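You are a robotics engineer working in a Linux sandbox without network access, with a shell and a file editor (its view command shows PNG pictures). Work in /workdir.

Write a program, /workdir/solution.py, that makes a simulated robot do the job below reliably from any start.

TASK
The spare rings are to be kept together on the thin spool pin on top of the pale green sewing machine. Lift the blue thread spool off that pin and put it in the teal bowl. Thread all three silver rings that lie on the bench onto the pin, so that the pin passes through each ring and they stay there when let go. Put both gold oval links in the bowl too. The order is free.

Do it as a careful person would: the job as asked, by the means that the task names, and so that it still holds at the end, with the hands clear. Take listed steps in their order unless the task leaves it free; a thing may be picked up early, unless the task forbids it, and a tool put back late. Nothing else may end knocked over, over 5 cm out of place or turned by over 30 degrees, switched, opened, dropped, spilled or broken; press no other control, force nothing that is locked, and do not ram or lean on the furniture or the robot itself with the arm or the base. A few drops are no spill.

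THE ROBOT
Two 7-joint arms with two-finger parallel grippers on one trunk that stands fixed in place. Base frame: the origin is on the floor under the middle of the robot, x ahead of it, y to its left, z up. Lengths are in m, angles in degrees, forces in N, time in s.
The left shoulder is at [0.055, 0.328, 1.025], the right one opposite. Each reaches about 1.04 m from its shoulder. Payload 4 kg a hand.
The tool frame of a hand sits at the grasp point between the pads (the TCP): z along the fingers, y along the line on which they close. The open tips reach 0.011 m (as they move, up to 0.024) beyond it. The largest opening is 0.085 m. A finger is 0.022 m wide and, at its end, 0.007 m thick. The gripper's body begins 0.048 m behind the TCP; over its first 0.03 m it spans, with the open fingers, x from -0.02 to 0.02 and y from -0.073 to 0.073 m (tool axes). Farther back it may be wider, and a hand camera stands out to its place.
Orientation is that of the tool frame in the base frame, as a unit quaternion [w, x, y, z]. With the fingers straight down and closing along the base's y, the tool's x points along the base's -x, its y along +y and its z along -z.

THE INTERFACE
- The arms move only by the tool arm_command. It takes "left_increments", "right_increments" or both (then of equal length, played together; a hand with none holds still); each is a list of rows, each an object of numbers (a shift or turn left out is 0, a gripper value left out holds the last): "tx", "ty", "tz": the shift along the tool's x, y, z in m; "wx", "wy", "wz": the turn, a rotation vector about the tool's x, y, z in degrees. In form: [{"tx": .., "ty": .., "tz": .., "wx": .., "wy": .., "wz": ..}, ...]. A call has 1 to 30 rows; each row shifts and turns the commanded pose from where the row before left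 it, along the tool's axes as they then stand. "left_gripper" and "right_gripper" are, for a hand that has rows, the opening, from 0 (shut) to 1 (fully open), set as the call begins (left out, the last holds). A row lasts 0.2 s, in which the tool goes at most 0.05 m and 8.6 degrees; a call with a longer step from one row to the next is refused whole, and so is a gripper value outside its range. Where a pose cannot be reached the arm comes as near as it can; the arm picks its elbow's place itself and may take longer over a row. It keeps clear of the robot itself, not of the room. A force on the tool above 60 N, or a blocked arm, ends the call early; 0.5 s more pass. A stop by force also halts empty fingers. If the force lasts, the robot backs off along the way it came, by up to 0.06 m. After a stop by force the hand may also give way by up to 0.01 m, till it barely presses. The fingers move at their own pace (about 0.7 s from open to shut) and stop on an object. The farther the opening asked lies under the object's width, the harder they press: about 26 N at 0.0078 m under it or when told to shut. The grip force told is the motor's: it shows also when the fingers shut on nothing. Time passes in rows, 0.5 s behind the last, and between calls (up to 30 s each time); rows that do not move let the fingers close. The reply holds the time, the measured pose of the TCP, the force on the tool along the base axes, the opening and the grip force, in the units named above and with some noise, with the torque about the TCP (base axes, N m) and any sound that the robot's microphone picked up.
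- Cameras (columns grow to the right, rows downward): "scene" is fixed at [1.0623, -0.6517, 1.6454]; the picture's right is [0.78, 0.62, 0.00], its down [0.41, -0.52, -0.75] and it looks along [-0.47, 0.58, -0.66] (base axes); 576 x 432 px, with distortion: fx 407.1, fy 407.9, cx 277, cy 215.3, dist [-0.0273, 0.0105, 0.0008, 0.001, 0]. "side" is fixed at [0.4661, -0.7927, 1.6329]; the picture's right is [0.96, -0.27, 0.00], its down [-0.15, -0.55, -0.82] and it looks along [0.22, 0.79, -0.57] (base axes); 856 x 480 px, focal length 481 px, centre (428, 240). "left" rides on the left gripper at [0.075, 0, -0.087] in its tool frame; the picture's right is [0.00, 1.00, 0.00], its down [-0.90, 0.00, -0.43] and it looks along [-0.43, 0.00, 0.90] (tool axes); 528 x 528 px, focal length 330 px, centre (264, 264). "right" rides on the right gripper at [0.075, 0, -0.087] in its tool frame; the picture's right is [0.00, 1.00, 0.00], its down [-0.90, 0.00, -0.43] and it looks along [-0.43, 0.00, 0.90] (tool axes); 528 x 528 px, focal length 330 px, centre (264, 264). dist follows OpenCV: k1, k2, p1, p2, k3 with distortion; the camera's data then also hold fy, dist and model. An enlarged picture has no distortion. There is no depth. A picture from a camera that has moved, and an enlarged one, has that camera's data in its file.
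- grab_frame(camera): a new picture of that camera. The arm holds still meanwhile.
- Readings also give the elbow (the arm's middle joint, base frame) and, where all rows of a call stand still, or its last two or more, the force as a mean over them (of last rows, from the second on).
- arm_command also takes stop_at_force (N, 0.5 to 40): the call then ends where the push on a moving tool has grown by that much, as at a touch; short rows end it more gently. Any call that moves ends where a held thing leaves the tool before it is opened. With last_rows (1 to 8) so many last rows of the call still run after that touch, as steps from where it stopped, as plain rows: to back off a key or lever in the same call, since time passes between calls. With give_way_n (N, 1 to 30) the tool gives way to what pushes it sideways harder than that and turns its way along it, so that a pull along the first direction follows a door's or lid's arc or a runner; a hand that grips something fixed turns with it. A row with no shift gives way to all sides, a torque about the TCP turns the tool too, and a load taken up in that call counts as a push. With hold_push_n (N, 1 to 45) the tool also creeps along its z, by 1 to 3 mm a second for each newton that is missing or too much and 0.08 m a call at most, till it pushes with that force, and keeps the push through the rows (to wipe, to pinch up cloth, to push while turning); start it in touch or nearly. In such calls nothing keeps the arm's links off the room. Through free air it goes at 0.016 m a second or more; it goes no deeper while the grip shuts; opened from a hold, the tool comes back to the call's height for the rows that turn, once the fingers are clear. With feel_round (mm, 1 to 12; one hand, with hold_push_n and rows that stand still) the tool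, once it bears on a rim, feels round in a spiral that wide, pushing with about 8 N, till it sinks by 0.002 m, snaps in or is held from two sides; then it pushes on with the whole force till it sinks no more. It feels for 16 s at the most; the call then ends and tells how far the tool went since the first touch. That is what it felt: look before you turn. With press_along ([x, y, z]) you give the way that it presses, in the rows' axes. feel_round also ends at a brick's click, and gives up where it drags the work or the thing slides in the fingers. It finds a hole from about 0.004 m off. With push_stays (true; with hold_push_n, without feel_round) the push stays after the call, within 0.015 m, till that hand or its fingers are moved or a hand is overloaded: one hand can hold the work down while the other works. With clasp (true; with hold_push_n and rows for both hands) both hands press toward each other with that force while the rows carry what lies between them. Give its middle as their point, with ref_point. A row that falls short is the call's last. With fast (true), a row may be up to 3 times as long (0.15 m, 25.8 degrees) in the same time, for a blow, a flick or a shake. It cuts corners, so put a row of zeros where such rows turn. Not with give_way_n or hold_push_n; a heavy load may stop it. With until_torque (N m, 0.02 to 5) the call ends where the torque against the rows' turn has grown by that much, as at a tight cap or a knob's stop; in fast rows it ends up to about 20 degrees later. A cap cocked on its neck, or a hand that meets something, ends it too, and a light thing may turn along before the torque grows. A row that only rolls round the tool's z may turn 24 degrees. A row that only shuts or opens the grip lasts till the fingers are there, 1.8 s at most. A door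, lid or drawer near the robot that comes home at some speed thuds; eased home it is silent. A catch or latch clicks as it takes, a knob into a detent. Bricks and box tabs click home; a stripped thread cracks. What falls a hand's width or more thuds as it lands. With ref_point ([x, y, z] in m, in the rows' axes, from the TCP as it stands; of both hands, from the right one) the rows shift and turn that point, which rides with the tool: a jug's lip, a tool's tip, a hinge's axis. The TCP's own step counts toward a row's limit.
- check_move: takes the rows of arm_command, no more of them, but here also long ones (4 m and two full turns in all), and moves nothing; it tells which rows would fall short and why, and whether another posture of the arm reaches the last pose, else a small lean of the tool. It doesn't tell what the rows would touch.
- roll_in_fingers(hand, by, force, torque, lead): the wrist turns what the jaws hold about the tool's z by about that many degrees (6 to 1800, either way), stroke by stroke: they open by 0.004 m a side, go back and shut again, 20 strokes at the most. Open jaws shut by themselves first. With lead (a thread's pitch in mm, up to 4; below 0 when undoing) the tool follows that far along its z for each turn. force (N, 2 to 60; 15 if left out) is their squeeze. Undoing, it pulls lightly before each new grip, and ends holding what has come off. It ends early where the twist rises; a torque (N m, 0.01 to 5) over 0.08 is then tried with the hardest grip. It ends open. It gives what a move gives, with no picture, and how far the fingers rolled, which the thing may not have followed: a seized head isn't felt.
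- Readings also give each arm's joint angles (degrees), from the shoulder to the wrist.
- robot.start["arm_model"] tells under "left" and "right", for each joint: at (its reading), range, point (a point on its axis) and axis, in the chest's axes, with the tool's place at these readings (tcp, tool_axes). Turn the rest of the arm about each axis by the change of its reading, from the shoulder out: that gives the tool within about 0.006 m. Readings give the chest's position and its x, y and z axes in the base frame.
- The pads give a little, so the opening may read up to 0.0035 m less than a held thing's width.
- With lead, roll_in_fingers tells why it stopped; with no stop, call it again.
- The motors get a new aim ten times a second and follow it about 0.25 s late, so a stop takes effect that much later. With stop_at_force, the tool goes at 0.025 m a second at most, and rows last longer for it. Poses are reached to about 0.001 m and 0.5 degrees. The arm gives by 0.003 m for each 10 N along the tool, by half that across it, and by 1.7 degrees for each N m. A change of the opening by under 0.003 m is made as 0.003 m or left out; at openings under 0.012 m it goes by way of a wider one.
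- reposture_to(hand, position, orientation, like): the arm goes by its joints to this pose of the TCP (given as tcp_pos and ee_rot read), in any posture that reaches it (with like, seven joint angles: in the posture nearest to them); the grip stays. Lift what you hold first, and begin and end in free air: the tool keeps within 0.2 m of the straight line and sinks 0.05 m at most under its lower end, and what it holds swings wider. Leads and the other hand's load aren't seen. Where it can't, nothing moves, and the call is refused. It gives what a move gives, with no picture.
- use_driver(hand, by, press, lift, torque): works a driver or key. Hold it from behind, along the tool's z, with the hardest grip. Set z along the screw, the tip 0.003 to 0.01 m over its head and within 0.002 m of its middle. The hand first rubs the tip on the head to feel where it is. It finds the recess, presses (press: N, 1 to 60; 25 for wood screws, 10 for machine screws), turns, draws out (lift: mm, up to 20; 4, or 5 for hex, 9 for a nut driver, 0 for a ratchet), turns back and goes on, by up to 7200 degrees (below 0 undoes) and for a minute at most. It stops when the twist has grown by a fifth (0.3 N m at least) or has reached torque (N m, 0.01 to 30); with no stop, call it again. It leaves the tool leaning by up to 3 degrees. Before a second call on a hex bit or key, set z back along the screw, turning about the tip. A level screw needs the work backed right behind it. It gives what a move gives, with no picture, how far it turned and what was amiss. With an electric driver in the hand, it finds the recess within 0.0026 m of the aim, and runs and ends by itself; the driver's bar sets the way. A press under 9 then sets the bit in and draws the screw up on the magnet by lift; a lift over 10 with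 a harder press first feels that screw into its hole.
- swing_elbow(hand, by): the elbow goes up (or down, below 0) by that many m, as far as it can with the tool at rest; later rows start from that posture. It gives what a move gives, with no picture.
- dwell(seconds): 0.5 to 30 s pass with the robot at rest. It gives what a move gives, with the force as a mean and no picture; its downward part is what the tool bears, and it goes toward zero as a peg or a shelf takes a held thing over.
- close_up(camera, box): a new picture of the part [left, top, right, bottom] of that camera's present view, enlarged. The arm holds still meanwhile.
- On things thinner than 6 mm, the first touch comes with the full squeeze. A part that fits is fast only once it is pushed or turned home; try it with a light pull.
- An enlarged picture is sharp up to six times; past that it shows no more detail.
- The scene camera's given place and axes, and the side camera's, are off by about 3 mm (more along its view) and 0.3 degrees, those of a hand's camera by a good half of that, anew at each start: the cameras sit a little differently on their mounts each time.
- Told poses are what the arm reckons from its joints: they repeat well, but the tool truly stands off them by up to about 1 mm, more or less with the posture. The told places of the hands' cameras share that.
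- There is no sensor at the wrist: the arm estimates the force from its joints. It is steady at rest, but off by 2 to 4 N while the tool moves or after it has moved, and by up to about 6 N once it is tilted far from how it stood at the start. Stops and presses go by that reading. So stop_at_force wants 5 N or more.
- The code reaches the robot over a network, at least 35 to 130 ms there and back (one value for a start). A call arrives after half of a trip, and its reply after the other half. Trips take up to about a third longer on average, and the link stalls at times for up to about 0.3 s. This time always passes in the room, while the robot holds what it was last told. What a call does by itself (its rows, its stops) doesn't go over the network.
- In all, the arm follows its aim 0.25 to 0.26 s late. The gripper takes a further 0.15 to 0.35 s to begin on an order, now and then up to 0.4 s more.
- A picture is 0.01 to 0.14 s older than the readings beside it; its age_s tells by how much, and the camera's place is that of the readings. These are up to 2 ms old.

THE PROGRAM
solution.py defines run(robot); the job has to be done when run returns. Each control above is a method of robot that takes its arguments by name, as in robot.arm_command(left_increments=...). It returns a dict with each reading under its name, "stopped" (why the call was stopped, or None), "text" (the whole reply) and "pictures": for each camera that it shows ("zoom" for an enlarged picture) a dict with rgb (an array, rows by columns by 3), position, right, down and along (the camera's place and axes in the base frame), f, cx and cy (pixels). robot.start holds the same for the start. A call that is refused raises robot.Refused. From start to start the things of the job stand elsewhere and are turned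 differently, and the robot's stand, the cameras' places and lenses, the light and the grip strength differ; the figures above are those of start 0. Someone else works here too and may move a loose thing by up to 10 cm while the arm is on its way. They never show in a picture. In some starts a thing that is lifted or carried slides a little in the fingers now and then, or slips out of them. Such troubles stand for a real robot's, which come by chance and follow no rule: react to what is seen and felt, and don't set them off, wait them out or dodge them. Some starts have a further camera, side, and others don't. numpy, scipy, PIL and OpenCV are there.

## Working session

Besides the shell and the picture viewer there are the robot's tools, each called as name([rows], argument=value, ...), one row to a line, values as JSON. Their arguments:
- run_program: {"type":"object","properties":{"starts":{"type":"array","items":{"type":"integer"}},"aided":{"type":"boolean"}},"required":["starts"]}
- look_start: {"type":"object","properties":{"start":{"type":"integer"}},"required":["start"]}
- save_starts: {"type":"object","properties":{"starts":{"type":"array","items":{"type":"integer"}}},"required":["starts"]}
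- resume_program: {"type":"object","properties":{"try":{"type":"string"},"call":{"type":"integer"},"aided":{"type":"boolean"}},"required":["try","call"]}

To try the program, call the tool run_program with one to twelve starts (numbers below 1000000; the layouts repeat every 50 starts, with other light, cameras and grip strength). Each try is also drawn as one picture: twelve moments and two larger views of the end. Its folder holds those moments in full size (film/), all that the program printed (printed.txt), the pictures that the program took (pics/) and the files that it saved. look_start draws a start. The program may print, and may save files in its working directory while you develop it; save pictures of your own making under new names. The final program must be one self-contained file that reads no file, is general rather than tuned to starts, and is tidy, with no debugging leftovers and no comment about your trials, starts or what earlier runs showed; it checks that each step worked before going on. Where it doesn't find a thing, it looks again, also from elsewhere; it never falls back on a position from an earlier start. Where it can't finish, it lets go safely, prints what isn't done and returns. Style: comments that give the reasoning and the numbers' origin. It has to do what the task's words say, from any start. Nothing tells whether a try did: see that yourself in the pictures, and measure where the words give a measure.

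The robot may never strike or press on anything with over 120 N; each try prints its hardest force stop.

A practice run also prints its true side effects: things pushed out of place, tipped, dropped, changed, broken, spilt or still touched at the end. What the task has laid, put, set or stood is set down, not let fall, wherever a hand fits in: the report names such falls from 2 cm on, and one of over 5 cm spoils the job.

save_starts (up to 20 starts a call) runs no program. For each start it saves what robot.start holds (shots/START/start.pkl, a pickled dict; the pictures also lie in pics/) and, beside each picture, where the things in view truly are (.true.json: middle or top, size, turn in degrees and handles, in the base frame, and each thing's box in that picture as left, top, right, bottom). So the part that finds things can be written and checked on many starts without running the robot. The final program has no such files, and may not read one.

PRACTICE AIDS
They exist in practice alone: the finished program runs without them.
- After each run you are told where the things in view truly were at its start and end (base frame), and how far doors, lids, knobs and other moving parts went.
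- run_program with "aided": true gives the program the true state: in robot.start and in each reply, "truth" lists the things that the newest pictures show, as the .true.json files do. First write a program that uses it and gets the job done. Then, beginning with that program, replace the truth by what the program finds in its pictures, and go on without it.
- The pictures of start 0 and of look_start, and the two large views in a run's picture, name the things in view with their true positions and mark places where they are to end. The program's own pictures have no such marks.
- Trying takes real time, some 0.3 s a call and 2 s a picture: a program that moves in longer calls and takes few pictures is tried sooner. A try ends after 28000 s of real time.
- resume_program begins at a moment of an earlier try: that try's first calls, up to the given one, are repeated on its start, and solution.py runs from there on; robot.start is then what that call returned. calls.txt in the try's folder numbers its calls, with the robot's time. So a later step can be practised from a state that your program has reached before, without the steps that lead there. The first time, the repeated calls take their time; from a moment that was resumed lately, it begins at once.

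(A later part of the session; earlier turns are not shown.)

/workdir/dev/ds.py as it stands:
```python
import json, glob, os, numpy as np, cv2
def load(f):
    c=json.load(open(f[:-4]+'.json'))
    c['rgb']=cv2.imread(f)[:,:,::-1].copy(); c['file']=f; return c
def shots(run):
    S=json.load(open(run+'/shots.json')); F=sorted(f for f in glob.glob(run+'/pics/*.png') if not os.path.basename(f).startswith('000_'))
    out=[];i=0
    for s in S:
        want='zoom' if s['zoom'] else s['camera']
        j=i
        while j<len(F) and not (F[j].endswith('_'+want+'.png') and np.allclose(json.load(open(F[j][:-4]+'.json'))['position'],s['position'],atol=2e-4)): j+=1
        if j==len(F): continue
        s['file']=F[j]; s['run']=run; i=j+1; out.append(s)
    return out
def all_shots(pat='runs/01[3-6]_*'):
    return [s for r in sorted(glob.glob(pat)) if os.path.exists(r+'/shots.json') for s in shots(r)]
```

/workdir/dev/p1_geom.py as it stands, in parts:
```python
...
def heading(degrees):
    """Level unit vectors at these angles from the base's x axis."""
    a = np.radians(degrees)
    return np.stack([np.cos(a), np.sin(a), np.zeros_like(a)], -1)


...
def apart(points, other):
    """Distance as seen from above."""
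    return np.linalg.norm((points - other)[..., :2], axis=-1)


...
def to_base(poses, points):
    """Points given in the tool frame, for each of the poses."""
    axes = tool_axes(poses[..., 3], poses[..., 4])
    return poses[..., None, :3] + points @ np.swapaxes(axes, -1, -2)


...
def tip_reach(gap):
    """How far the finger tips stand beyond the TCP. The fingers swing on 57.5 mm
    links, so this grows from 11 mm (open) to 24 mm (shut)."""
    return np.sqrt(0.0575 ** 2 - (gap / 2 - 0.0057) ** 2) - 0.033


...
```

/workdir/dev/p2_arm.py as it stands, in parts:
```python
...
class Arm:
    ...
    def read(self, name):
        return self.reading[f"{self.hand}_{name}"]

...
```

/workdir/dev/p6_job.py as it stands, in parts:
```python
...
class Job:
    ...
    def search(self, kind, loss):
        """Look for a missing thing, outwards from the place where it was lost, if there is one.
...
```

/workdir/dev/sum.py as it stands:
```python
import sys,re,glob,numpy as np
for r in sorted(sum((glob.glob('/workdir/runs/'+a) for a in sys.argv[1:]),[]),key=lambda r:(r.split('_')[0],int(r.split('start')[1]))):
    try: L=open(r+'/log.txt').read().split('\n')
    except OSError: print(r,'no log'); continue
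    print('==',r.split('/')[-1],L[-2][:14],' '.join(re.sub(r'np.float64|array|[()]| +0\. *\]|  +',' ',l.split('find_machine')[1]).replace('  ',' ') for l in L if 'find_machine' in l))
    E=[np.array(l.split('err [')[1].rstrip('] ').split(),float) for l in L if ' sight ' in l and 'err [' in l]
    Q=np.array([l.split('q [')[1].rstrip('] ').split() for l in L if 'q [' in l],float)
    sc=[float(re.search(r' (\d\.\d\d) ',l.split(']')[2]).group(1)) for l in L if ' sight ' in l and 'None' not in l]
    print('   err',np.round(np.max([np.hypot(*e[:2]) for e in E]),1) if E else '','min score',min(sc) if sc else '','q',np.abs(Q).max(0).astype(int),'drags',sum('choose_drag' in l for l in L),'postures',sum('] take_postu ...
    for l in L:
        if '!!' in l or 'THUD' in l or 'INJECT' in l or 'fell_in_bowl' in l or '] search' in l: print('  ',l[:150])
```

run_program(starts=[128,123,111,114,144,108])

```text
start 128: the program ran to its end; ended at 259 s after 123 calls; force stops 0; side effects: none; picture: runs/029_start128/film.png
truly, at the start (base frame, m): thread spool middle [0.661, 0.661, 1.092], turned -45.0 degrees; bowl middle [0.32, 0.769, 0.831], turned 133.0 degrees; harness ring middle [0.496, 0.617, 0.803], turned -138.0 degrees; spool pin top [0.661, 0.661, 1.07], turned -45.0 degrees; harness ring middle [0.556, 0.26, 0.803], turned 8.0 degrees; harness ring middle [0.739, 0.418, 0.803], turned -47.0 degrees; hook link middle [0.428, 0.723, 0.802], turned -43.0 degrees; hook link middle [0.55, 0.53, 0.802], turned -147.0 degrees; presser foot lifter middle [0.481, 0.851, 0.922], slid to 0.0003 (shut 0.0, open 0.03)
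truly, at the end (base frame, m): thread spool middle [0.32, 0.752, 0.835], turned 16.0 degrees; bowl middle [0.32, 0.769, 0.831], turned 133.0 degrees; harness ring middle [0.66, 0.662, 1.073], turned -111.0 degrees; spool pin top [0.661, 0.661, 1.07], turned -45.0 degrees; harness ring middle [0.663, 0.662, 1.085], turned 82.0 degrees; harness ring middle [0.662, 0.662, 1.079], turned -24.0 degrees; hook link middle [0.32, 0.768, 0.811], turned -86.0 degrees; hook link middle [0.322, 0.77, 0.806], turned -85.0 degrees; sewing machine middle [0.59, 0.732, 0.955], turned -45.0 degrees; presser foot lifter middle [0.481, 0.851, 0.922], slid to 0.0003 (shut 0.0, open 0.03); sewing machine hand wheel middle [0.739, 0.584, 1.02], turned to -0.0 degrees (shut 0.0, open 360.0)
truly, parts that move: presser foot lifter slides from 0 (shut) to 30 (open) mm: 0.3 at the start, 0.3 to 0.3 on the way, 0.3 at the end; sewing machine hand wheel turns from 0 (shut) to 360 (open) degrees: -0 at the start, -0 to -0 on the way, -0 at the end; sewing machine start button slides from 0 (shut) to 3 (open) mm: -0 at the start, -0 to -0 on the way, -0 at the end; ribbon drawer slides from 0 (shut) to 340 (open) mm: 0 at the start, 0 to 0 on the way, 0 at the end; bells drawer slides from 0 (shut) to 120 (open) mm: 0 at the start, 0 to 0 on the way, 0 at the end
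Done: spool and links in the bowl, rings on the pin.

start 123: the program ran to its end; ended at 351 s after 133 calls; force stops 0; side effects: none; picture: runs/029_start123/film.png
truly, at the start (base frame, m): thread spool middle [0.696, 0.555, 1.092], turned -45.0 degrees; bowl middle [0.358, 0.581, 0.831], turned -134.0 degrees; harness ring middle [0.518, 0.545, 0.803], turned 60.0 degrees; spool pin top [0.696, 0.555, 1.07], turned -45.0 degrees; harness ring middle [0.757, 0.378, 0.803], turned -16.0 degrees; harness ring middle [0.641, 0.209, 0.803], turned -28.0 degrees; hook link middle [0.644, 0.438, 0.802], turned 148.0 degrees; hook link middle [0.47, 0.327, 0.802], turned 148.0 degrees; sewing machine start button middle [0.67, 0.493, 0.9], slid to -0.0 (shut 0.0, open 0.003); sewing machine middle [0.626, 0.626, 0.955], turned -45.0 degrees; sewing machine hand wheel middle [0.774, 0.478, 1.02], turned to -0.0 degrees (shut 0.0, open 360.0)
truly, at the end (base frame, m): thread spool middle [0.363, 0.565, 0.835], turned 38.0 degrees; bowl middle [0.358, 0.581, 0.831], turned -134.0 degrees; harness ring middle [0.695, 0.556, 1.073], turned 13.0 degrees; spool pin top [0.696, 0.555, 1.07], turned -45.0 degrees; harness ring middle [0.69, 0.548, 1.081], turned -45.0 degrees; harness ring middle [0.702, 0.565, 1.079], turned -6.0 degrees; hook link middle [0.358, 0.578, 0.806], turned -79.0 degrees; hook link middle [0.359, 0.579, 0.811], turned -74.0 degrees; presser foot lifter middle [0.516, 0.745, 0.922], slid to 0.0003 (shut 0.0, open 0.03); sewing machine middle [0.626, 0.626, 0.955], turned -45.0 degrees; sewing machine start button middle [0.67, 0.493, 0.9], slid to -0.0 (shut 0.0, open 0.003); sewing machine hand wheel middle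 [0.774, 0.478, 1.02], turned to -0.0 degrees (shut 0.0, open 360.0)
truly, parts that move: sewing machine start button slides from 0 (shut) to 3 (open) mm: -0 at the start, -0 to -0 on the way, -0 at the end; sewing machine hand wheel turns from 0 (shut) to 360 (open) degrees: -0 at the start, -0 to -0 on the way, -0 at the end; presser foot lifter slides from 0 (shut) to 30 (open) mm: 0.3 at the start, 0.3 to 0.3 on the way, 0.3 at the end; ribbon drawer slides from 0 (shut) to 340 (open) mm: 0 at the start, 0 to 0 on the way, 0 at the end
ring: it slipped out of the fingers
Done: spool and links in the bowl, rings on the pin.

start 111: the program ran to its end; ended at 428 s after 159 calls; force stops 0; side effects: none; picture: runs/029_start111/film.png
truly, at the start (base frame, m): thread spool middle [0.935, 0.0, 1.092], turned -90.0 degrees; bowl middle [0.715, 0.247, 0.831], turned -71.0 degrees; harness ring middle [0.812, -0.161, 0.803], turned -14.0 degrees; spool pin top [0.935, 0.0, 1.07], turned -90.0 degrees; harness ring middle [0.949, -0.246, 0.803], turned 154.0 degrees; harness ring middle [0.689, -0.094, 0.803], turned 17.0 degrees; hook link middle [0.724, 0.129, 0.802], turned 162.0 degrees; hook link middle [0.615, 0.078, 0.802], turned 101.0 degrees
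truly, at the end (base frame, m): thread spool middle [0.705, 0.241, 0.828], turned -40.0 degrees; bowl middle [0.715, 0.247, 0.831], turned -71.0 degrees; harness ring middle [0.933, 0.0, 1.073], turned -3.0 degrees; spool pin top [0.935, 0.0, 1.07], turned -90.0 degrees; harness ring middle [0.931, 0.0, 1.085], turned 167.0 degrees; harness ring middle [0.935, -0.002, 1.079], turned 29.0 degrees; hook link middle [0.713, 0.25, 0.806], turned 128.0 degrees; hook link middle [0.712, 0.248, 0.811], turned 136.0 degrees
truly, parts that move: sewing machine start button slides from 0 (shut) to 3 (open) mm: -0 at the start, -0 to -0 on the way, -0 at the end; sewing machine hand wheel turns from 0 (shut) to 360 (open) degrees: -0 at the start, -0 to -0 on the way, -0 at the end; ribbon drawer slides from 0 (shut) to 340 (open) mm: 0 at the start, 0 to 0 on the way, 0 at the end; presser foot lifter slides from 0 (shut) to 30 (open) mm: 0.3 at the start, 0.3 to 0.3 on the way, 0.3 at the end; bells drawer slides from 0 (shut) to 120 (open) mm: 0 at the start, 0 to 0 on the way, 0 at the end
spool: it slipped out of the fingers
spool: it slipped out of the fingers
spool: it is not where it was seen
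spool: it slipped out of the fingers
Done: spool and links in the bowl, rings on the pin.

start 114: the program ran to its end; ended at 287 s after 116 calls; force stops 0; side effects: none; picture: runs/029_start114/film.png
truly, at the start (base frame, m): thread spool middle [0.935, 0.0, 1.092], turned -90.0 degrees; bowl middle [0.658, 0.301, 0.831], turned 177.0 degrees; harness ring middle [0.79, 0.02, 0.803], turned 160.0 degrees; spool pin top [0.935, 0.0, 1.07], turned -90.0 degrees; harness ring middle [0.826, -0.204, 0.803], turned 174.0 degrees; harness ring middle [0.643, 0.016, 0.803], turned 150.0 degrees; hook link middle [0.752, -0.122, 0.802], turned 149.0 degrees; hook link middle [0.716, 0.196, 0.802], turned -1.0 degrees
truly, at the end (base frame, m): thread spool middle [0.661, 0.302, 0.828], turned -17.0 degrees; bowl middle [0.658, 0.301, 0.831], turned 177.0 degrees; harness ring middle [0.93, -0.002, 1.073], turned 155.0 degrees; spool pin top [0.935, 0.0, 1.07], turned -90.0 degrees; harness ring middle [0.933, -0.003, 1.085], turned 171.0 degrees; harness ring middle [0.93, -0.003, 1.079], turned 137.0 degrees; hook link middle [0.66, 0.302, 0.806], turned -109.0 degrees; hook link middle [0.657, 0.3, 0.811], turned 71.0 degrees
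truly, parts that move: sewing machine hand wheel turns from 0 (shut) to 360 (open) degrees: -0 at the start, -0 to -0 on the way, -0 at the end; ribbon drawer slides from 0 (shut) to 340 (open) mm: 0 at the start, 0 to 0 on the way, 0 at the end; presser foot lifter slides from 0 (shut) to 30 (open) mm: 0.3 at the start, 0.3 to 0.3 on the way, 0.3 at the end; sewing machine start button slides from 0 (shut) to 3 (open) mm: -0 at the start, -0 to -0 on the way, -0 at the end; bells drawer slides from 0 (shut) to 120 (open) mm: 0 at the start, 0 to 0 on the way, 0 at the end
ring: it is not where it was seen
Done: spool and links in the bowl, rings on the pin.

start 144: the program ran to its end; ended at 352 s after 139 calls; force stops 0; side effects: none; picture: runs/029_start144/film.png
truly, at the start (base frame, m): thread spool middle [0.885, -0.05, 1.092], turned -90.0 degrees; bowl middle [0.606, 0.13, 0.831], turned -32.0 degrees; harness ring middle [0.741, -0.042, 0.803], turned 163.0 degrees; spool pin top [0.885, -0.05, 1.07], turned -90.0 degrees; harness ring middle [0.906, -0.285, 0.803], turned 81.0 degrees; harness ring middle [0.53, -0.349, 0.803], turned 153.0 degrees; hook link middle [0.63, 0.004, 0.802], turned 153.0 degrees; hook link middle [0.743, 0.164, 0.802], turned -51.0 degrees
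truly, at the end (base frame, m): thread spool middle [0.623, 0.129, 0.826], turned -3.0 degrees; bowl middle [0.606, 0.13, 0.831], turned -32.0 degrees; harness ring middle [0.883, -0.05, 1.073], turned 159.0 degrees; spool pin top [0.885, -0.05, 1.07], turned -90.0 degrees; harness ring middle [0.883, -0.052, 1.079], turned 97.0 degrees; harness ring middle [0.887, -0.049, 1.085], turned -139.0 degrees; hook link middle [0.604, 0.133, 0.806], turned 86.0 degrees; hook link middle [0.616, 0.13, 0.809], turned -87.0 degrees
truly, parts that move: sewing machine start button slides from 0 (shut) to 3 (open) mm: -0 at the start, -0 to -0 on the way, -0 at the end; sewing machine hand wheel turns from 0 (shut) to 360 (open) degrees: -0 at the start, -0 to -0 on the way, -0 at the end; ribbon drawer slides from 0 (shut) to 340 (open) mm: 0 at the start, 0 to 0 on the way, 0 at the end; presser foot lifter slides from 0 (shut) to 30 (open) mm: 0.3 at the start, 0.3 to 0.3 on the way, 0.3 at the end; bells drawer slides from 0 (shut) to 120 (open) mm: 0 at the start, 0 to 0 on the way, 0 at the end; felt drawer slides from 0 (shut) to 340 (open) mm: 0 at the start, 0 to 0 on the way, 0 at the end
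Done: spool and links in the bowl, rings on the pin.

start 108: the program ran to its end; ended at 333 s after 137 calls; force stops 0; side effects: none; picture: runs/029_start108/film.png
truly, at the start (base frame, m): thread spool middle [0.885, -0.05, 1.092], turned -90.0 degrees; bowl middle [0.611, 0.213, 0.831], turned 106.0 degrees; harness ring middle [0.664, -0.139, 0.803], turned -85.0 degrees; spool pin top [0.885, -0.05, 1.07], turned -90.0 degrees; harness ring middle [0.791, -0.28, 0.803], turned -135.0 degrees; harness ring middle [0.552, -0.171, 0.803], turned -31.0 degrees; hook link middle [0.655, 0.075, 0.802], turned -112.0 degrees; hook link middle [0.743, 0.281, 0.802], turned -100.0 degrees
truly, at the end (base frame, m): thread spool middle [0.615, 0.206, 0.828], turned -146.0 degrees; bowl middle [0.611, 0.213, 0.831], turned 106.0 degrees; harness ring middle [0.885, -0.05, 1.079], turned -84.0 degrees; spool pin top [0.885, -0.05, 1.07], turned -90.0 degrees; harness ring middle [0.883, -0.049, 1.085], turned -151.0 degrees; harness ring middle [0.884, -0.048, 1.073], turned 9.0 degrees; hook link middle [0.611, 0.218, 0.806], turned -91.0 degrees; hook link middle [0.612, 0.211, 0.811], turned -64.0 degrees
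truly, parts that move: sewing machine start button slides from 0 (shut) to 3 (open) mm: -0 at the start, -0 to -0 on the way, -0 at the end; ribbon drawer slides from 0 (shut) to 340 (open) mm: 0 at the start, 0 to 0 on the way, 0 at the end; presser foot lifter slides from 0 (shut) to 30 (open) mm: 0.3 at the start, 0.3 to 0.3 on the way, 0.3 at the end; sewing machine hand wheel turns from 0 (shut) to 360 (open) degrees: -0 at the start, -0 to -0 on the way, -0 at the end; hutch lamp switch turns from 0 (shut) to 50 (open) degrees: 50 at the start, 50 to 50 on the way, 50 at the end; bells drawer slides from 0 (shut) to 120 (open) mm: 0 at the start, 0 to 0 on the way, 0 at the end; felt drawer slides from 0 (shut) to 340 (open) mm: 0 at the start, 0 to 0 on the way, 0 at the end
link: it slipped out of the fingers
spool: it lies otherwise than was thought
ring: the jaws shut to 31 mm and do not have it
Done: spool and links in the bowl, rings on the pin.
```

```bash
cd /workdir; python3 dev/sum.py '029*' | cut -c1-170
```

```text
== 029_start108 [328.4 #136]      [ 0.888 , -0.0542, ,  0.9 ,  0.72     [ 0.8936, -0.0511, ,  -0.0 ,  0.78 
   err  min score 0.87 q [ 94  68 103 124 143 108 167] drags 1 postures 2
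   [ 89.7 #36] !! move Lost it slipped out of the fingers [0.7421 0.2787 0.825 ]
   [ 95.8 #38] search ('link', (array([0.7421, 0.2787, 0.825 ]), True))
   [154.3 #65] !! correct Setback it lies otherwise than was thought 
   [287.1 #115] !! lift Lost the jaws shut to 31 mm and do not have it [ 0.79   -0.2791  0.803 ]
   [289.2 #116] search ('ring', (array([ 0.79  , -0.2791,  0.803 ]), False))
== 029_start111 [428.3 #159]      [0.9363, 0.001 , ,  0.6 ,  0.73     [0.9396, 0.0006, ,  -0.3 ,  0.81 
   err  min score 0.81 q [112  74  83 111 141 106 167] drags 1 postures 5
   [166.6 #60]    THUD
   [168.2 #61] !! move Lost it slipped out of the fingers [0.7743 0.0341 1.0619]
   [168.2 #61] search ('spool', (array([0.7743, 0.0341, 1.0619]), False))
   [179.0 #65]  fell_in_bowl False
   [203.1 #76] !! move Lost it slipped out of the fingers [0.6915 0.0525 0.8601]
   [210.8 #78] search ('spool', (array([0.6915, 0.0525, 0.8601]), True))
   [228.1 #82] !! correct Lost it is not where it was seen [0.6948 0.0426 0.8225]
   [248.7 #84] search ('spool', (array([0.6948, 0.0426, 0.8225]), False))
   [283.8 #96] !! move Lost it slipped out of the fingers [0.7221 0.0299 0.8468]
   [283.8 #96] search ('spool', (array([0.7221, 0.0299, 0.8468]), True))
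== 029_start114 [281.8 #115]      [0.9369, 0.0084, ,  0.5 ,  0.75     [ 0.9411, -0.0017, ,  0.3 ,  0.8 
   err  min score 0.87 q [106  75  87 122  76 108 167] drags 1 postures 1
   [244.6 #96] !! correct Lost it is not where it was seen [ 0.8282 -0.2034  0.803 ]
== 029_start123 [346.4 #131]      [0.6992, 0.5574, ,  46.1 ,  0.7     [0.6992, 0.5555, ,  45.1 ,  0.86 
   err  min score 0.87 q [ 79  60 110 134 155 107 163] drags 1 postures 6
   [243.0 #90]    THUD
   [244.6 #91] !! move Lost it slipped out of the fingers [0.5973 0.415  1.0048]
   [244.6 #91] search ('ring', (array([0.5973, 0.415 , 1.0048]), False))
   [266.9 #103] !! feel Lost it slipped out of the fingers [0.6968 0.5532 1.1005]
   [313.8 #121] !! take_posture Stuck the left arm cannot take its posture: it found no way there; nothing moved 
== 029_start128 [256.4 #122]      [0.6617, 0.6618, ,  45.0 ,  0.8     [0.666 , 0.6584, ,  44.6 ,  0.84 
   err  min score 0.87 q [112  58 103 139 126 112 145] drags 1 postures 2
== 029_start144 [351.7 #137]      [ 0.8844, -0.0465, ,  -0.0 ,  0.59     [ 0.8904, -0.0477, ,  0.2 ,  0.7 
   err  min score 0.86 q [114  65  99 124 150 107 157] drags 1 postures 9
   [101.0 #37] !! take_posture Stuck the left arm cannot take its posture: it found no way there; nothing moved 
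   [136.2 #51] !! feel Lost it slipped out of the fingers [0.6044 0.1317 0.8151]
   [191.1 #70] !! take_posture Stuck the right arm cannot take its posture: it found no way there; nothing moved 
   [202.6 #72] search ('ring', None)
```

View /workdir/runs/029_start123/film.png

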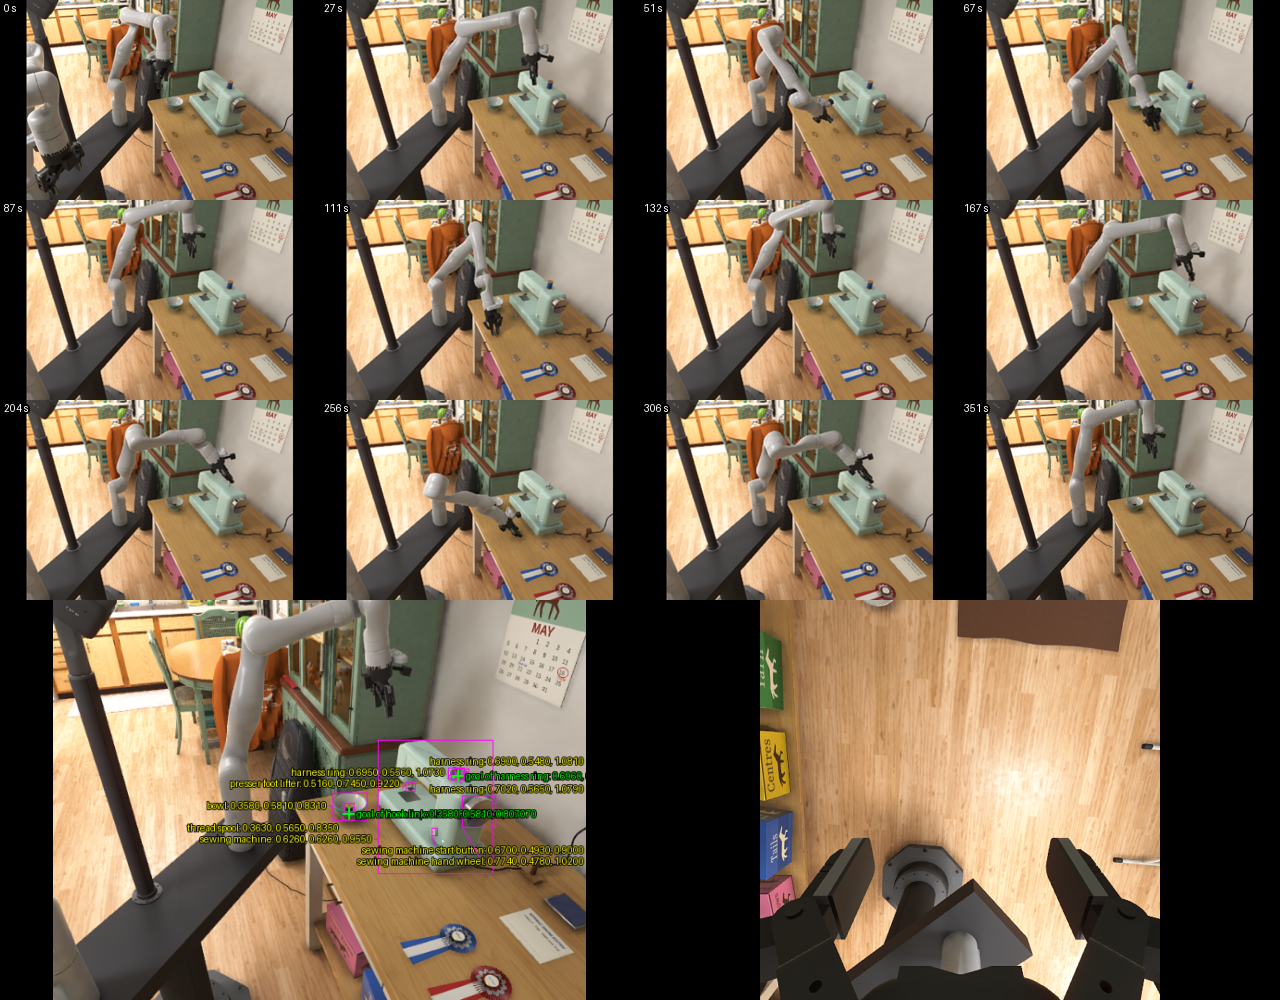

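```bash
cd /workdir; awk '/#111\]/,/#121\]/' runs/029_start108/log.txt | grep -v "see_bowl\|route" | cut -c1-210 | head -32; echo; awk '/#65\]/,/#106\]/' runs/029_start111/log.txt | grep -v "see_bowl\|route\|take_in\|picture" | cut -c1-200
```

```text
[179.0 #65]  fell_in_bowl False
[181.2 #67]  search {'link': 2, 'spool': 0, 'ring': 0}
[181.2 #67] put_away spool [ 0.749 -0.104  0.816] yaw 140 0.73
[181.2 #67]  choose_grasp left [  0.746  -0.102   0.83  -40.     24.   ] open 0.048 cost 2.7 
[189.9 #69]  sight spool [ 0.749 -0.104  0.816] yaw 140 0.81 
[191.5 #71]  sight spool [ 0.75  -0.105  0.816] yaw 140 0.83 
[195.8 #72]  feel 0.0007 left [  0.747  -0.103   0.827 -39.905  23.693] gap 0.0484 F [0.7, 0.8, 0.2] q [ 18  74 -52  38  54  59  -9]
[197.5 #73]  set_gap 0.0220 -> 0.0308
[201.6 #75]    stopped: stopped in row 7 (left hand): the held thing left the tool; the commanded pose is now the 
[203.1 #76] !! move Lost it slipped out of the fingers [0.6915 0.0525 0.8601]
[207.3 #77] take_posture left [ 0.428  0.639  1.201 39.863 11.985] gap 0.0232 F [0.4, -1.4, -1.7] q [-74  24 -60  60  25  95 -17]
[210.8 #78]  take_posture left [ 0.428  0.638  1.2   39.837 12.015] gap 0.0232 F [1.9, 0.3, -2.1] q [-40  15   1  62   0  91   0]
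[210.8 #78] search ('spool', (array([0.6915, 0.0525, 0.8601]), True))
[217.2 #80]  search {'link': 2, 'spool': 0, 'ring': 0}
[217.2 #80] put_away spool [0.695 0.043 0.823] up 0.71
[217.2 #80]  choose_grasp left [  0.688   0.046   0.834 -24.339  48.   ] open 0.048 cost 2.6 
[228.1 #82]  sight None 
[228.1 #82] !! correct Lost it is not where it was seen [0.6948 0.0426 0.8225]
[232.6 #83] take_posture left [ 0.427  0.638  1.201 39.882 11.81 ] gap 0.0479 F [1.8, 0.0, -0.7] q [ -78   31  -81   60 -141 -101  154]
[248.7 #84]  take_posture left [ 0.428  0.638  1.201 39.974 11.874] gap 0.0479 F [1.2, -1.5, -0.4] q [-39  15   1  61   0  92   0]
[248.7 #84] search ('spool', (array([0.6948, 0.0426, 0.8225]), False))
[256.1 #86]  search {'link': 2, 'spool': 0, 'ring': 0}
[256.1 #86] put_away spool [ 0.719 -0.002  0.816] yaw 130 0.86
[256.1 #86]  choose_grasp left [  0.717   0.      0.831 -50.     16.   ] open 0.048 cost 2.2 
[271.4 #89]  sight spool [ 0.722 -0.001  0.816] yaw 130 0.86 
[273.2 #91]  sight spool [ 0.722 -0.001  0.816] yaw 130 0.86 
[276.7 #92]  feel -0.0008 left [  0.72    0.001   0.826 -49.927  15.991] gap 0.0479 F [0.3, -0.8, 0.6] q [ 15  62 -23  49  16  56  19]
[278.8 #93]  set_gap 0.0220 -> 0.0311
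[282.3 #95]    stopped: stopped in row 6 (left hand): the held thing left the tool; the commanded pose is now the 
[283.8 #96] !! move Lost it slipped out of the fingers [0.7221 0.0299 0.8468]
[283.8 #96] search ('spool', (array([0.7221, 0.0299, 0.8468]), True))
[288.6 #98]  search {'link': 2, 'spool': 0, 'ring': 0}
[288.6 #98] put_away spool [0.683 0.043 0.823] up 0.86
[288.6 #98]  choose_grasp left [  0.681   0.05    0.834 -74.752  48.   ] open 0.048 cost 2.9 
[299.5 #100]  sight spool [0.682 0.043 0.822] up 0.88 
[301.8 #102]  sight spool [0.683 0.043 0.822] up 0.89 
[305.1 #103]  feel -0.0001 left [  0.681   0.051   0.831 -74.759  47.91 ] gap 0.0484 F [1.8, -0.1, 0.8] q [-20  68 -53  80   5  28  72]
[306.5 #104]  set_gap 0.0220 -> 0.0319
[319.7 #109]    stopped: stopped in row 6 (left hand): the force on the tool changed by as much as was asked; the c
[319.7 #109]  feel 0.0087 left [ 0.715  0.245  0.852 52.976  0.   ] gap 0.0316 F [1.8, 0.7, 0.7] q [ 25  64  54  49 -47  83 -40]
[321.0 #110]  set_gap 0.0420 -> 0.0423
[322.8 #112]  in_bowl spool [0.702 0.238 0.823] yaw 50 0.92 
[322.8 #112]  put_away {'link': 2, 'spool': 1, 'ring': 0}
[327.2 #113] take_posture left [ 0.429  0.639  1.2   40.147 11.852] gap 0.0423 F [2.0, 0.2, -0.7] q [ -2  21  65  63 -24  96  18]
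[331.5 #114]  take_posture left [ 0.428  0.638  1.2   40.128 11.667] gap 0.0423 F [1.4, 1.8, -1.6] q [-39  15   2  61   0  92   0]
[331.5 #114] put_away ring [ 0.811 -0.157  0.803] up 0.87
[331.5 #114]  choose_grasp left [  0.803  -0.152   0.823 -32.958  52.   ] open 0.057 cost 1.0 
[338.1 #116]  sight ring [ 0.813 -0.16   0.803] up 0.87 
[340.8 #118]  sight ring [ 0.813 -0.16   0.803] up 0.87 
[342.6 #119]  feel 0.0016 left [  0.806  -0.155   0.821 -32.82   52.159] gap 0.0577 F [-0.9, 1.8, 3.9] q [ 31  67  -6  58  50   4 -46]
[344.6 #120]  set_gap 0.0310 -> 0.0409
[354.9 #123]  feel 0.0002 left [  0.923   0.005   1.093 -20.603  59.903] gap 0.0409 F [1.2, 1.7, 3.6] q [ 12  57 -29  39  41  29 -20]
[356.1 #124]  set_gap 0.0550 -> 0.0552
[358.2 #126]  put_away {'link': 2, 'spool': 1, 'ring': 1}
[358.2 #126] put_away ring [ 0.689 -0.092  0.803] up 0.87
[358.2 #126]  choose_grasp left [  0.681  -0.087   0.823 -33.836  52.   ] open 0.057 cost 1.0 
[361.8 #128]  sight ring [ 0.691 -0.093  0.803] up 0.87 
[363.8 #130]  sight ring [ 0.69  -0.093  0.803] up 0.87 
[366.4 #131]  feel 0.0021 left [  0.682  -0.088   0.821 -34.116  52.079] gap 0.0560 F [0.8, 1.0, 3.6] q [ 48  55  23  95  29 -24 -42]
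[367.7 #132]  set_gap 0.0310 -> 0.0412
[377.8 #135]  feel 0.0004 left [  0.924   0.004   1.099 -20.598  59.497] gap 0.0409 F [-0.6, 2.1, 1.8] q [ 16  56 -18  37  25  29 -11]
[379.0 #136]  set_gap 0.0550 -> 0.0557
[381.0 #138]  put_away {'link': 2, 'spool': 1, 'ring': 2}
[381.0 #138] put_away ring [ 0.951 -0.244  0.803] up 0.85
[381.0 #138]  choose_grasp right [ 0.942 -0.245  0.823  5.497 52.   ] open 0.057 cost 1.0 
[391.3 #141]  sight ring [ 0.947 -0.246  0.803] up 0.87 
[393.8 #143]  sight ring [ 0.948 -0.246  0.803] up 0.87 
[395.6 #144]  feel -0.0005 right [ 0.938 -0.248  0.819  5.745 52.142] gap 0.0571 F [-3.0, -0.9, -1.4] q [  4  66  -2  60  26   2 -24]
[397.0 #145]  set_gap 0.0310 -> 0.0420
[407.3 #148]  feel 0.0001 right [ 0.921 -0.004  1.105 20.803 60.288] gap 0.0420 F [-0.1, -0.8, -2.5] q [ 17  54 -10  40  15  27  -7]
[408.6 #149]  set_gap 0.0550 -> 0.0549
[410.6 #151]  put_away {'link': 2, 'spool': 1, 'ring': 3}
[410.6 #151] inspect 
[420.9 #157]  inspect {'link': 2, 'spool': 1, 'ring': 3}
[425.1 #158] take_posture right [  0.428  -0.641   1.199 -39.584  12.012] gap 0.0851 F [-0.2, -0.2, -0.9] q [ -6  19  55  63 -20  94  15]
[428.3 #159]  take_posture right [  0.428  -0.639   1.2   -40.032  12.07 ] gap 0.0851 F [-1.3, -1.0, -1.5] q [-39  15   1  62   0  91   0]
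```

```bash
cd /workdir; grep -n "" runs/029_start108/log.txt | grep -v "see_bowl\|route" | awk '/put_away ring .*0\.79/ {p=1} p' | cut -c1-210 | head -34; ls runs/029_start111/pics | grep "^08.*png"; ls runs/029_start108/pics | grep "^11.*png"
```

```text
180:[274.8 #108] put_away ring [ 0.793 -0.282  0.803] up 0.86
181:[274.8 #108]  choose_grasp right [  0.786  -0.28    0.823 -16.25   48.   ] open 0.057 cost 0.3 
183:[279.3 #110]  picture right [  0.735  -0.268   0.906 -16.407  47.92 ] gap 0.0585 F [-2.2, -1.7, 1.4] q [ 40  44  40 101 -11   1 -25]
185:[279.3 #110]  take_in ring [ 0.791 -0.278  0.803] up 0.87
186:[279.3 #110]  sight ring [ 0.791 -0.278  0.803] up 0.87 
187:[281.3 #112]  picture right [  0.775  -0.274   0.835 -16.415  48.07 ] gap 0.0585 F [-2.3, -0.9, 2.5] q [ 34  54  34  94 -12  -4 -26]
189:[281.3 #112]  take_in ring [ 0.79  -0.279  0.803] up 0.87
190:[281.3 #112]  sight ring [ 0.79  -0.279  0.803] up 0.87 
191:[283.9 #113]  feel 0.0020 right [  0.781  -0.276   0.822 -16.275  47.772] gap 0.0559 F [-1.3, -1.8, 4.1] q [ 33  56  33  93 -12  -5 -27]
192:[285.7 #114]    stopped: stopped in row 1 (right hand): the held thing left the tool; the commanded pose is now the
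193:[285.7 #114]  set_gap 0.0310 -> 0.0308
194:[287.1 #115]  set_gap 0.0570 -> 0.0568
195:[287.1 #115] !! lift Lost the jaws shut to 31 mm and do not have it [ 0.79   -0.2791  0.803 ]
196:[289.2 #116] search ('ring', (array([ 0.79  , -0.2791,  0.803 ]), False))
198:[295.1 #118]  picture right [ 0.633 -0.398  0.979 32.87  45.057] gap 0.0848 F [-1.6, -1.9, 1.7] q [-68  52 -76 102  39  28  20]
200:[295.1 #118]  take_in ring [ 0.806 -0.282  0.803] up 0.85
201:[295.1 #118]  search {'link': 2, 'spool': 1, 'ring': 2}
202:[295.1 #118] put_away ring [ 0.806 -0.282  0.803] up 0.85
203:[295.1 #118]  choose_grasp right [ 0.8   -0.286  0.823 33.676 48.   ] open 0.057 cost 0.4 
205:[298.5 #120]  picture right [ 0.757 -0.316  0.905 33.637 48.001] gap 0.0568 F [-1.6, -0.1, 0.6] q [-44  60 -60  89  43  18  15]
207:[298.5 #120]  take_in ring [ 0.805 -0.283  0.803] up 0.88
208:[298.5 #120]  sight ring [ 0.805 -0.283  0.803] up 0.88 
209:[300.5 #122]  picture right [ 0.791 -0.292  0.835 33.782 48.018] gap 0.0568 F [-1.0, -1.5, 1.3] q [-36  67 -53  83  45  12  15]
211:[300.5 #122]  take_in ring [ 0.804 -0.283  0.803] up 0.88
212:[300.5 #122]  sight ring [ 0.804 -0.283  0.803] up 0.88 
213:[302.5 #123]  feel 0.0012 right [ 0.798 -0.287  0.821 33.724 48.088] gap 0.0571 F [-1.8, -0.8, 3.3] q [-34  68 -51  82  45  10  14]
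214:[303.9 #124]  set_gap 0.0310 -> 0.0408
216:[313.0 #127]  feel 0.0005 right [ 0.874 -0.053  1.105 18.486 52.203] gap 0.0408 F [-1.2, -2.7, 2.8] q [18 46 -1 48  2 34 -1]
217:[314.2 #128]  set_gap 0.0550 -> 0.0556
218:[317.0 #130]  picture right [ 0.829 -0.067  1.178 18.478 52.304] gap 0.0556 F [-2.1, -2.0, 1.7] q [18 37 -2 52  2 39 -2]
219:[317.0 #130]  put_away {'link': 2, 'spool': 1, 'ring': 3}
220:[317.0 #130] inspect 
222:[322.1 #132]  picture right [  0.632   0.002   1.079 -10.092  15.588] gap 0.0852 F [-0.1, -1.2, 1.7] q [ 38  44  10  38   3  87 -42]
224:[322.1 #132]  take_in 
082_left.png
084_left.png
086_left.png
089_left.png
110_right.png
119_right.png
```

```bash
cd /workdir; cat > dev/corner.py <<'E'
import sys,re,glob,numpy as np
exec(open('/workdir/dev/p1_geom.py').read())
np.set_printoptions(precision=1,suppress=True,linewidth=170)
for pat in sys.argv[1:]:
  rows={'ring':[],'link':[]}
  for r in sorted(glob.glob('/workdir/runs/'+pat)):
    L=open(r+'/log.txt').read().split('\n'); seen=None
    for i,l in enumerate(L):
        m=re.search(r' sight (ring|link) \[([^\]]*)\]',l)
        if m: seen=(m.group(1),np.array(m.group(2).split(),float))
        m=re.search(r' feel (\S+) \w+ \[([^\]]*)\] gap (\S+) F \[([^\]]*)\]',l)
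        if m and seen and float(m.group(3))>0.02:
            p=np.array(m.group(2).split(),float); k,c=seen; seen=None
            if apart(p[:3],c)>0.03: continue
            g=[float(x.split('-> ')[1]) for x in L[i+1:i+4] if 'set_gap' in x]
            w=0.041 if k=='ring' else 0.025
            q=to_base(p,np.array([[-0.011,0,tip_reach(w)]]))[0]
            rows[k].append([(q-c)@heading(p[3])*1000,(q-c)@heading(p[3]+90)*1000,(q[2]-0.8)*1000,float(m.group(4).split(',')[2]),g[0]*1000 if g else 0])
  for k,v in rows.items():
    v=np.array(v); print(pat,k,len(v),'ahead,side,z,Fz,gap mean',v.mean(0),'sd',v.std(0)); 
    bad=v[v[:,4]<(39.8 if k=='ring' else 22)]
    if len(bad): print(bad)
E
python3 dev/corner.py '027*' '028*' '029*'
```

```text
027* ring 44 ahead,side,z,Fz,gap mean [ 1.4 -0.1 -1.5  0.7 40.2] sd [0.5 0.6 0.5 1.6 2.7]
[[ 1.9 -0.6 -1.6 -0.6 31.6]
 [ 1.7  0.6 -1.2 -0.3 31.5]
 [ 1.6  0.5 -1.5  2.7 32.4]
 [ 1.6  0.3 -1.5  4.4 31.6]]
027* link 29 ahead,side,z,Fz,gap mean [ 1.4 -0.  -1.   1.2 23.9] sd [0.6 0.5 0.6 1.4 2.6]
[[ 1.8 -0.7 -1.  -0.5 14.5]
 [ 1.9 -0.8 -2.  -0.7 14.5]]Traceback (most recent call last):
  File "/workdir/dev/corner.py", line 7, in <module>
    L=open(r+'/log.txt').read().split('\n'); seen=None
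      ~~~~^^^^^^^^^^^^^^
FileNotFoundError: [Errno 2] No such file or directory: '/workdir/runs/028_start10/log.txt'
```

```bash
cd /workdir; python3 dev/corner.py '029*' '022*'; ls runs/028_start10; cat runs/028_start1[01]/printed.txt | head -30
```

```text
029* ring 20 ahead,side,z,Fz,gap mean [ 1.3 -0.3 -1.6  4.2 40.6] sd [0.8 0.7 0.7 2.4 2.3]
[[-0.2  0.4 -1.3  4.1 30.8]]
029* link 13 ahead,side,z,Fz,gap mean [ 1.2 -0.1 -1.3  5.  24.6] sd [0.7 0.6 0.4 2.2 0.3]
022* ring 21 ahead,side,z,Fz,gap mean [ 1.6 -0.1 -1.2  0.4 40.5] sd [0.5 0.6 0.5 1.9 2.2]
[[ 1.3  0.3 -1.3  1.3 31.1]]
022* link 15 ahead,side,z,Fz,gap mean [ 1.2  0.3 -1.3  1.8 24.5] sd [0.5 0.3 0.4 2.  0.3]
calls.txt
film
film.png
pics
printed.txt
solution.py
[ -40  -40 1081] -> [[-356, -171, 803], [-39, -38, 1072]]
[-140  -40 1081] -> [[-296, 9, 803]]
[ -50  -40 1081] -> [[-180, -104, 803]]
[-110  -40 1081] -> [[-306, 159, 803]]
[ -60  -40 1081] -> [[-167, 157, 803]]
[-100  -40 1081] -> [[-2573, 4310, 11]]
[ -70  -40 1081] -> [[-351, 12, 803], [-2579, 4309, 3]]
[ -90  -40 1081] -> [[-192, 35, 803], [-2579, 4309, 3]]
[ -80  -40 1081] -> [[311, 644, 3], [-2579, 4309, 3]]
[ -40  -40 1081] -> [[-598, 11, 3], [311, 644, 3], [-2579, 4309, 3]]
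[   0  -80 1081] -> [[4, -82, 1071]]
   the jaws shut to 32 mm and do not have it
   the left arm did not get there (None)
   it had to be laid down on the way
[   0  -90 1081] -> [[6, -89, 1070], [-107, -247, 803]]
   the jaws shut to 32 mm and do not have it
[   0 -140 1081] -> [[7, -89, 1070], [10, -183, 803]]
   the jaws shut to 32 mm and do not have it
[   0 -100 1081] -> [[8, -89, 1070], [0, -101, 1073]]
   it is not where it was seen
   the left arm did not get there (None)
```

```bash
cd /workdir; ls runs/029_start111/pics | grep png | tr '\n' ' '; awk '/#78\]/,/#86\]/' runs/029_start111/log.txt | cut -c1-200; python3 - <<'E'
import cv2,numpy as np,glob
F=sorted(f for f in glob.glob('/workdir/runs/029_start111/pics/*.png') if '079'<=f.split('/')[-1][:3]<='086')
print(F)
cv2.imwrite('/tmp/m.png',np.hstack([cv2.imread(f) for f in F[:3]]))
E
```

```text
000_left.png 000_right.png 000_scene.png 000_side.png 009_left.png 011_left.png 013_left.png 018_right.png 026_right.png 031_left.png 033_left.png 040_left.png 046_left.png 052_left.png 054_left.png 060_left.png 066_left.png 071_left.png 073_left.png 082_left.png 084_left.png 086_left.png 089_left.png 091_left.png 102_left.png 104_left.png 110_right.png 114_left.png 116_left.png 124_left.png 127_left.png 129_left.png 134_left.png 140_left.png 145_left.png 147_left.png 156_left.png 158_left.png 160_left.png 169_left.png 172_right.png 174_right.png 183_right.png 185_right.png 187_right.png 190_right.png [210.8 #78]  take_posture left [ 0.428  0.638  1.2   39.837 12.015] gap 0.0232 F [1.9, 0.3, -2.1] q [-40  15   1  62   0  91   0]
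[210.8 #78] search ('spool', (array([0.6915, 0.0525, 0.8601]), True))
[210.8 #78]  route [[-0.35, 0.25, 0.98]]
[217.2 #80]  picture left [  0.585   0.252   0.98  -48.483  45.155] gap 0.0848 F [0.8, 1.1, 0.6] q [-36  26 -31 110 -51  32 100]
[217.2 #80]  see_bowl (True, array([0.7158, 0.2489, 0.8   ]))
[217.2 #80]  take_in ring [ 0.949 -0.244  0.803] up 0.83 | spool [0.695 0.043 0.823] up 0.71 | ring [ 0.813 -0.159  0.803] up 0.87 | ring [ 0.69  -0.092  0.803] up 0.86
[217.2 #80]  search {'link': 2, 'spool': 0, 'ring': 0}
[217.2 #80] put_away spool [0.695 0.043 0.823] up 0.71
[217.2 #80]  choose_grasp left [  0.688   0.046   0.834 -24.339  48.   ] open 0.048 cost 2.6 
[217.2 #80]  route [[-0.29, 0.07, 0.92]]
[228.1 #82]  picture left [  0.64    0.066   0.916 -24.24   47.781] gap 0.0479 F [0.9, 1.9, -0.6] q [-10  46 -54 111 -60 -34  78]
[228.1 #82]  see_bowl (False, array([0.7158, 0.2489, 0.8   ]))
[228.1 #82]  take_in ring [ 0.949 -0.244  0.803] up 0.83 | spool [0.695 0.043 0.823] up 0.71 | ring [ 0.811 -0.159  0.803] up 0.87 | ring [ 0.689 -0.093  0.803] up 0.86
[228.1 #82]  sight None 
[228.1 #82] !! correct Lost it is not where it was seen [0.6948 0.0426 0.8225]
[228.1 #82]  route [[-0.51, 0.64, 1.2]]
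[232.6 #83] take_posture left [ 0.427  0.638  1.201 39.882 11.81 ] gap 0.0479 F [1.8, 0.0, -0.7] q [ -78   31  -81   60 -141 -101  154]
[248.7 #84]  take_posture left [ 0.428  0.638  1.201 39.974 11.874] gap 0.0479 F [1.2, -1.5, -0.4] q [-39  15   1  61   0  92   0]
[248.7 #84] search ('spool', (array([0.6948, 0.0426, 0.8225]), False))
[248.7 #84]  route [[-0.35, -0.15, 0.98]]
[256.1 #86]  picture right [ 0.584 -0.147  0.978 59.169 44.819] gap 0.0851 F [-2.7, -0.2, -2.1] q [-30  32 -42 106 -35  27  85]
['/workdir/runs/029_start111/pics/082_left.png', '/workdir/runs/029_start111/pics/084_left.png', '/workdir/runs/029_start111/pics/086_left.png']
```

View /tmp/m.png

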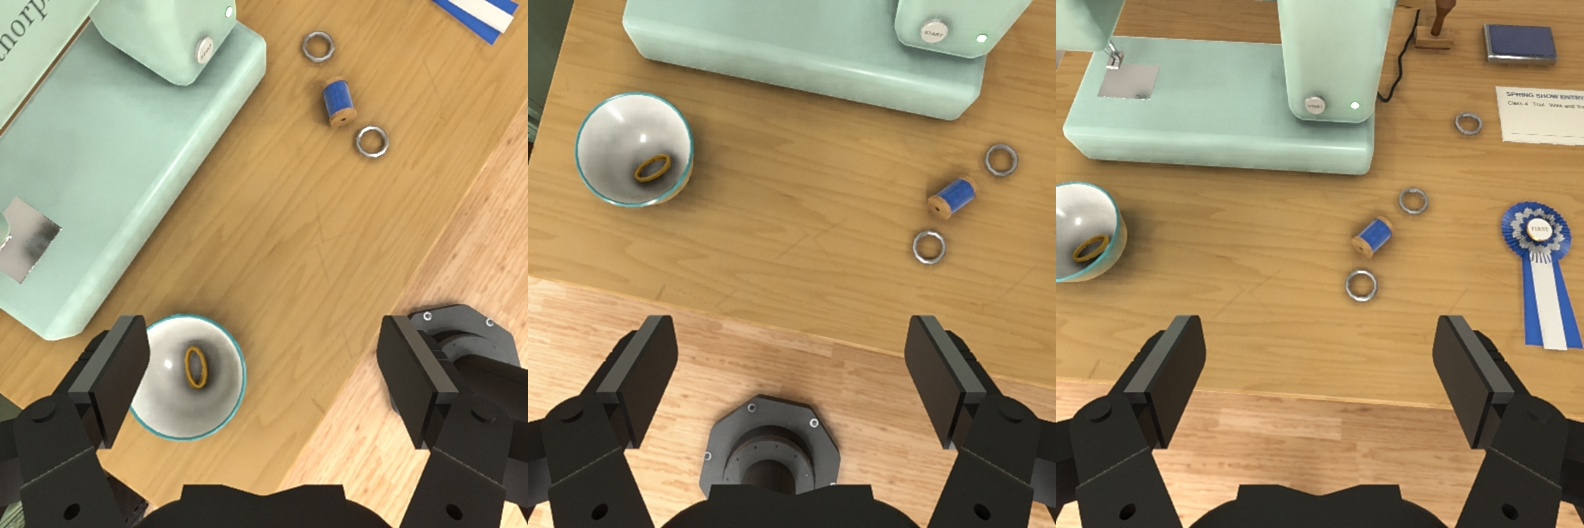

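```bash
cd /workdir; python3 - <<'E'
import cv2,numpy as np,glob
F=['/workdir/runs/029_start111/pics/%s.png'%n for n in ('102_left','104_left','110_right')]
cv2.imwrite('/tmp/m.png',np.hstack([cv2.imread(f)[:340] for f in F]))
E
```

```text
(no output)
```

View /tmp/m.png

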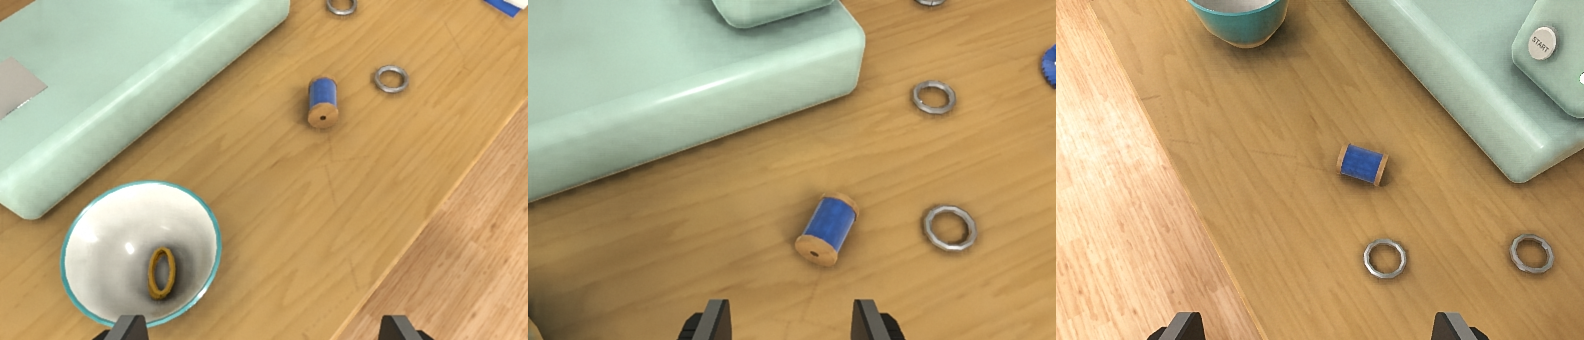

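```bash
cd /workdir; ls runs/029_start144/pics | grep png | head -8 | tr '\n' ' '; python3 - <<'E'
import cv2,numpy as np,glob
F=sorted(glob.glob('/workdir/runs/029_start144/pics/*.png'))
F=[f for f in F if 'scene' in f or 'side' in f]+[f for f in F if '/000_' not in f][:2]
I=[cv2.imread(f) for f in F]; I=[cv2.resize(i,None,fx=360/i.shape[0],fy=360/i.shape[0],interpolation=cv2.INTER_AREA) for i in I]
cv2.imwrite('/tmp/m.png',np.hstack(I))
E
cat dev/t_mach.py; awk '/#68\]/,/#76\]/' runs/029_start144/log.txt | cut -c1-200
```

```text
000_left.png 000_right.png 000_scene.png 000_side.png 009_right.png 011_right.png 014_right.png 020_right.png import numpy as np; np.set_printoptions(suppress=True)
import sys,time; sys.path.insert(0,'dev')
from ds import *
for p in ('p1_geom','p4_see'): exec(open(f'dev/{p}.py').read())
DEBUG=[]
def err(site,pin):
    T=Site(pin['top'],pin['yaw']+90); return np.array([*(T.local(site.pin)[:2]*1000),wrap(site.yaw-T.yaw)])
E=[];t0=time.time()
for d in sorted(glob.glob('shots/*')):
    f=f'{d}/pics/000_scene.png'
    T=json.load(open(f[:-4]+'.true.json'))['things']; pin=[t for t in T if t['name']=='spool pin'][0]
    site,sc=find_machine([View(load(f))]); e=err(site,pin); other=max([0]+[x for x,p in DEBUG if np.linalg.norm(p[:2]-DEBUG[0][1][:2])>0.05]); E.append([*e,sc,other])
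    if np.abs(e[:2]).max()>20 or abs(e[2])>3 or sc<0.55 or other>sc-0.15: print(d,e.round(1),round(sc,2),other)
E=np.array(E); print('scene',len(E),'mean',E.mean(0).round(2),'sd',E.std(0).round(2),'min',E.min(0).round(2),'max',E.max(0).round(2),(time.time()-t0)/len(E))
A=all_shots('runs/01[34]_*')
for run in sorted({s['run'] for s in A}):
    pin=[t for s in A if s['run']==run for t in s['truth'] if t['name']=='spool pin'][0]
    site,sc=find_machine([View(load(run+'/pics/000_scene.png'))]); e0=err(site,pin)
    V=[View(load(s['file'])) for s in A if s['run']==run and s['tag']=='survey'][:2]
    site,sc=find_machine(V,site); s2,sc2=find_machine(V)
    out=''
    for s in A:
        if s['run']==run and s['tag'] in('pre spool','hover spool','pre spool zoom'):
            F=find_loops(View(load(s['file'])),'bore',site.pin+(TOP_Z+SPOOL_H)*UP,0.03,least=0.1)
            out+=' | %s %.2f'%((F[0].centre[:2]-pin['top'][:2]).round(4)*1000,F[0].score)+(' (%.2f)'%F[1].score if len(F)>1 else '') if F else ' | none'
    print(run[5:],e0.round(1),err(site,pin).round(1),round(sc,2),err(s2,pin).round(0),out)
```

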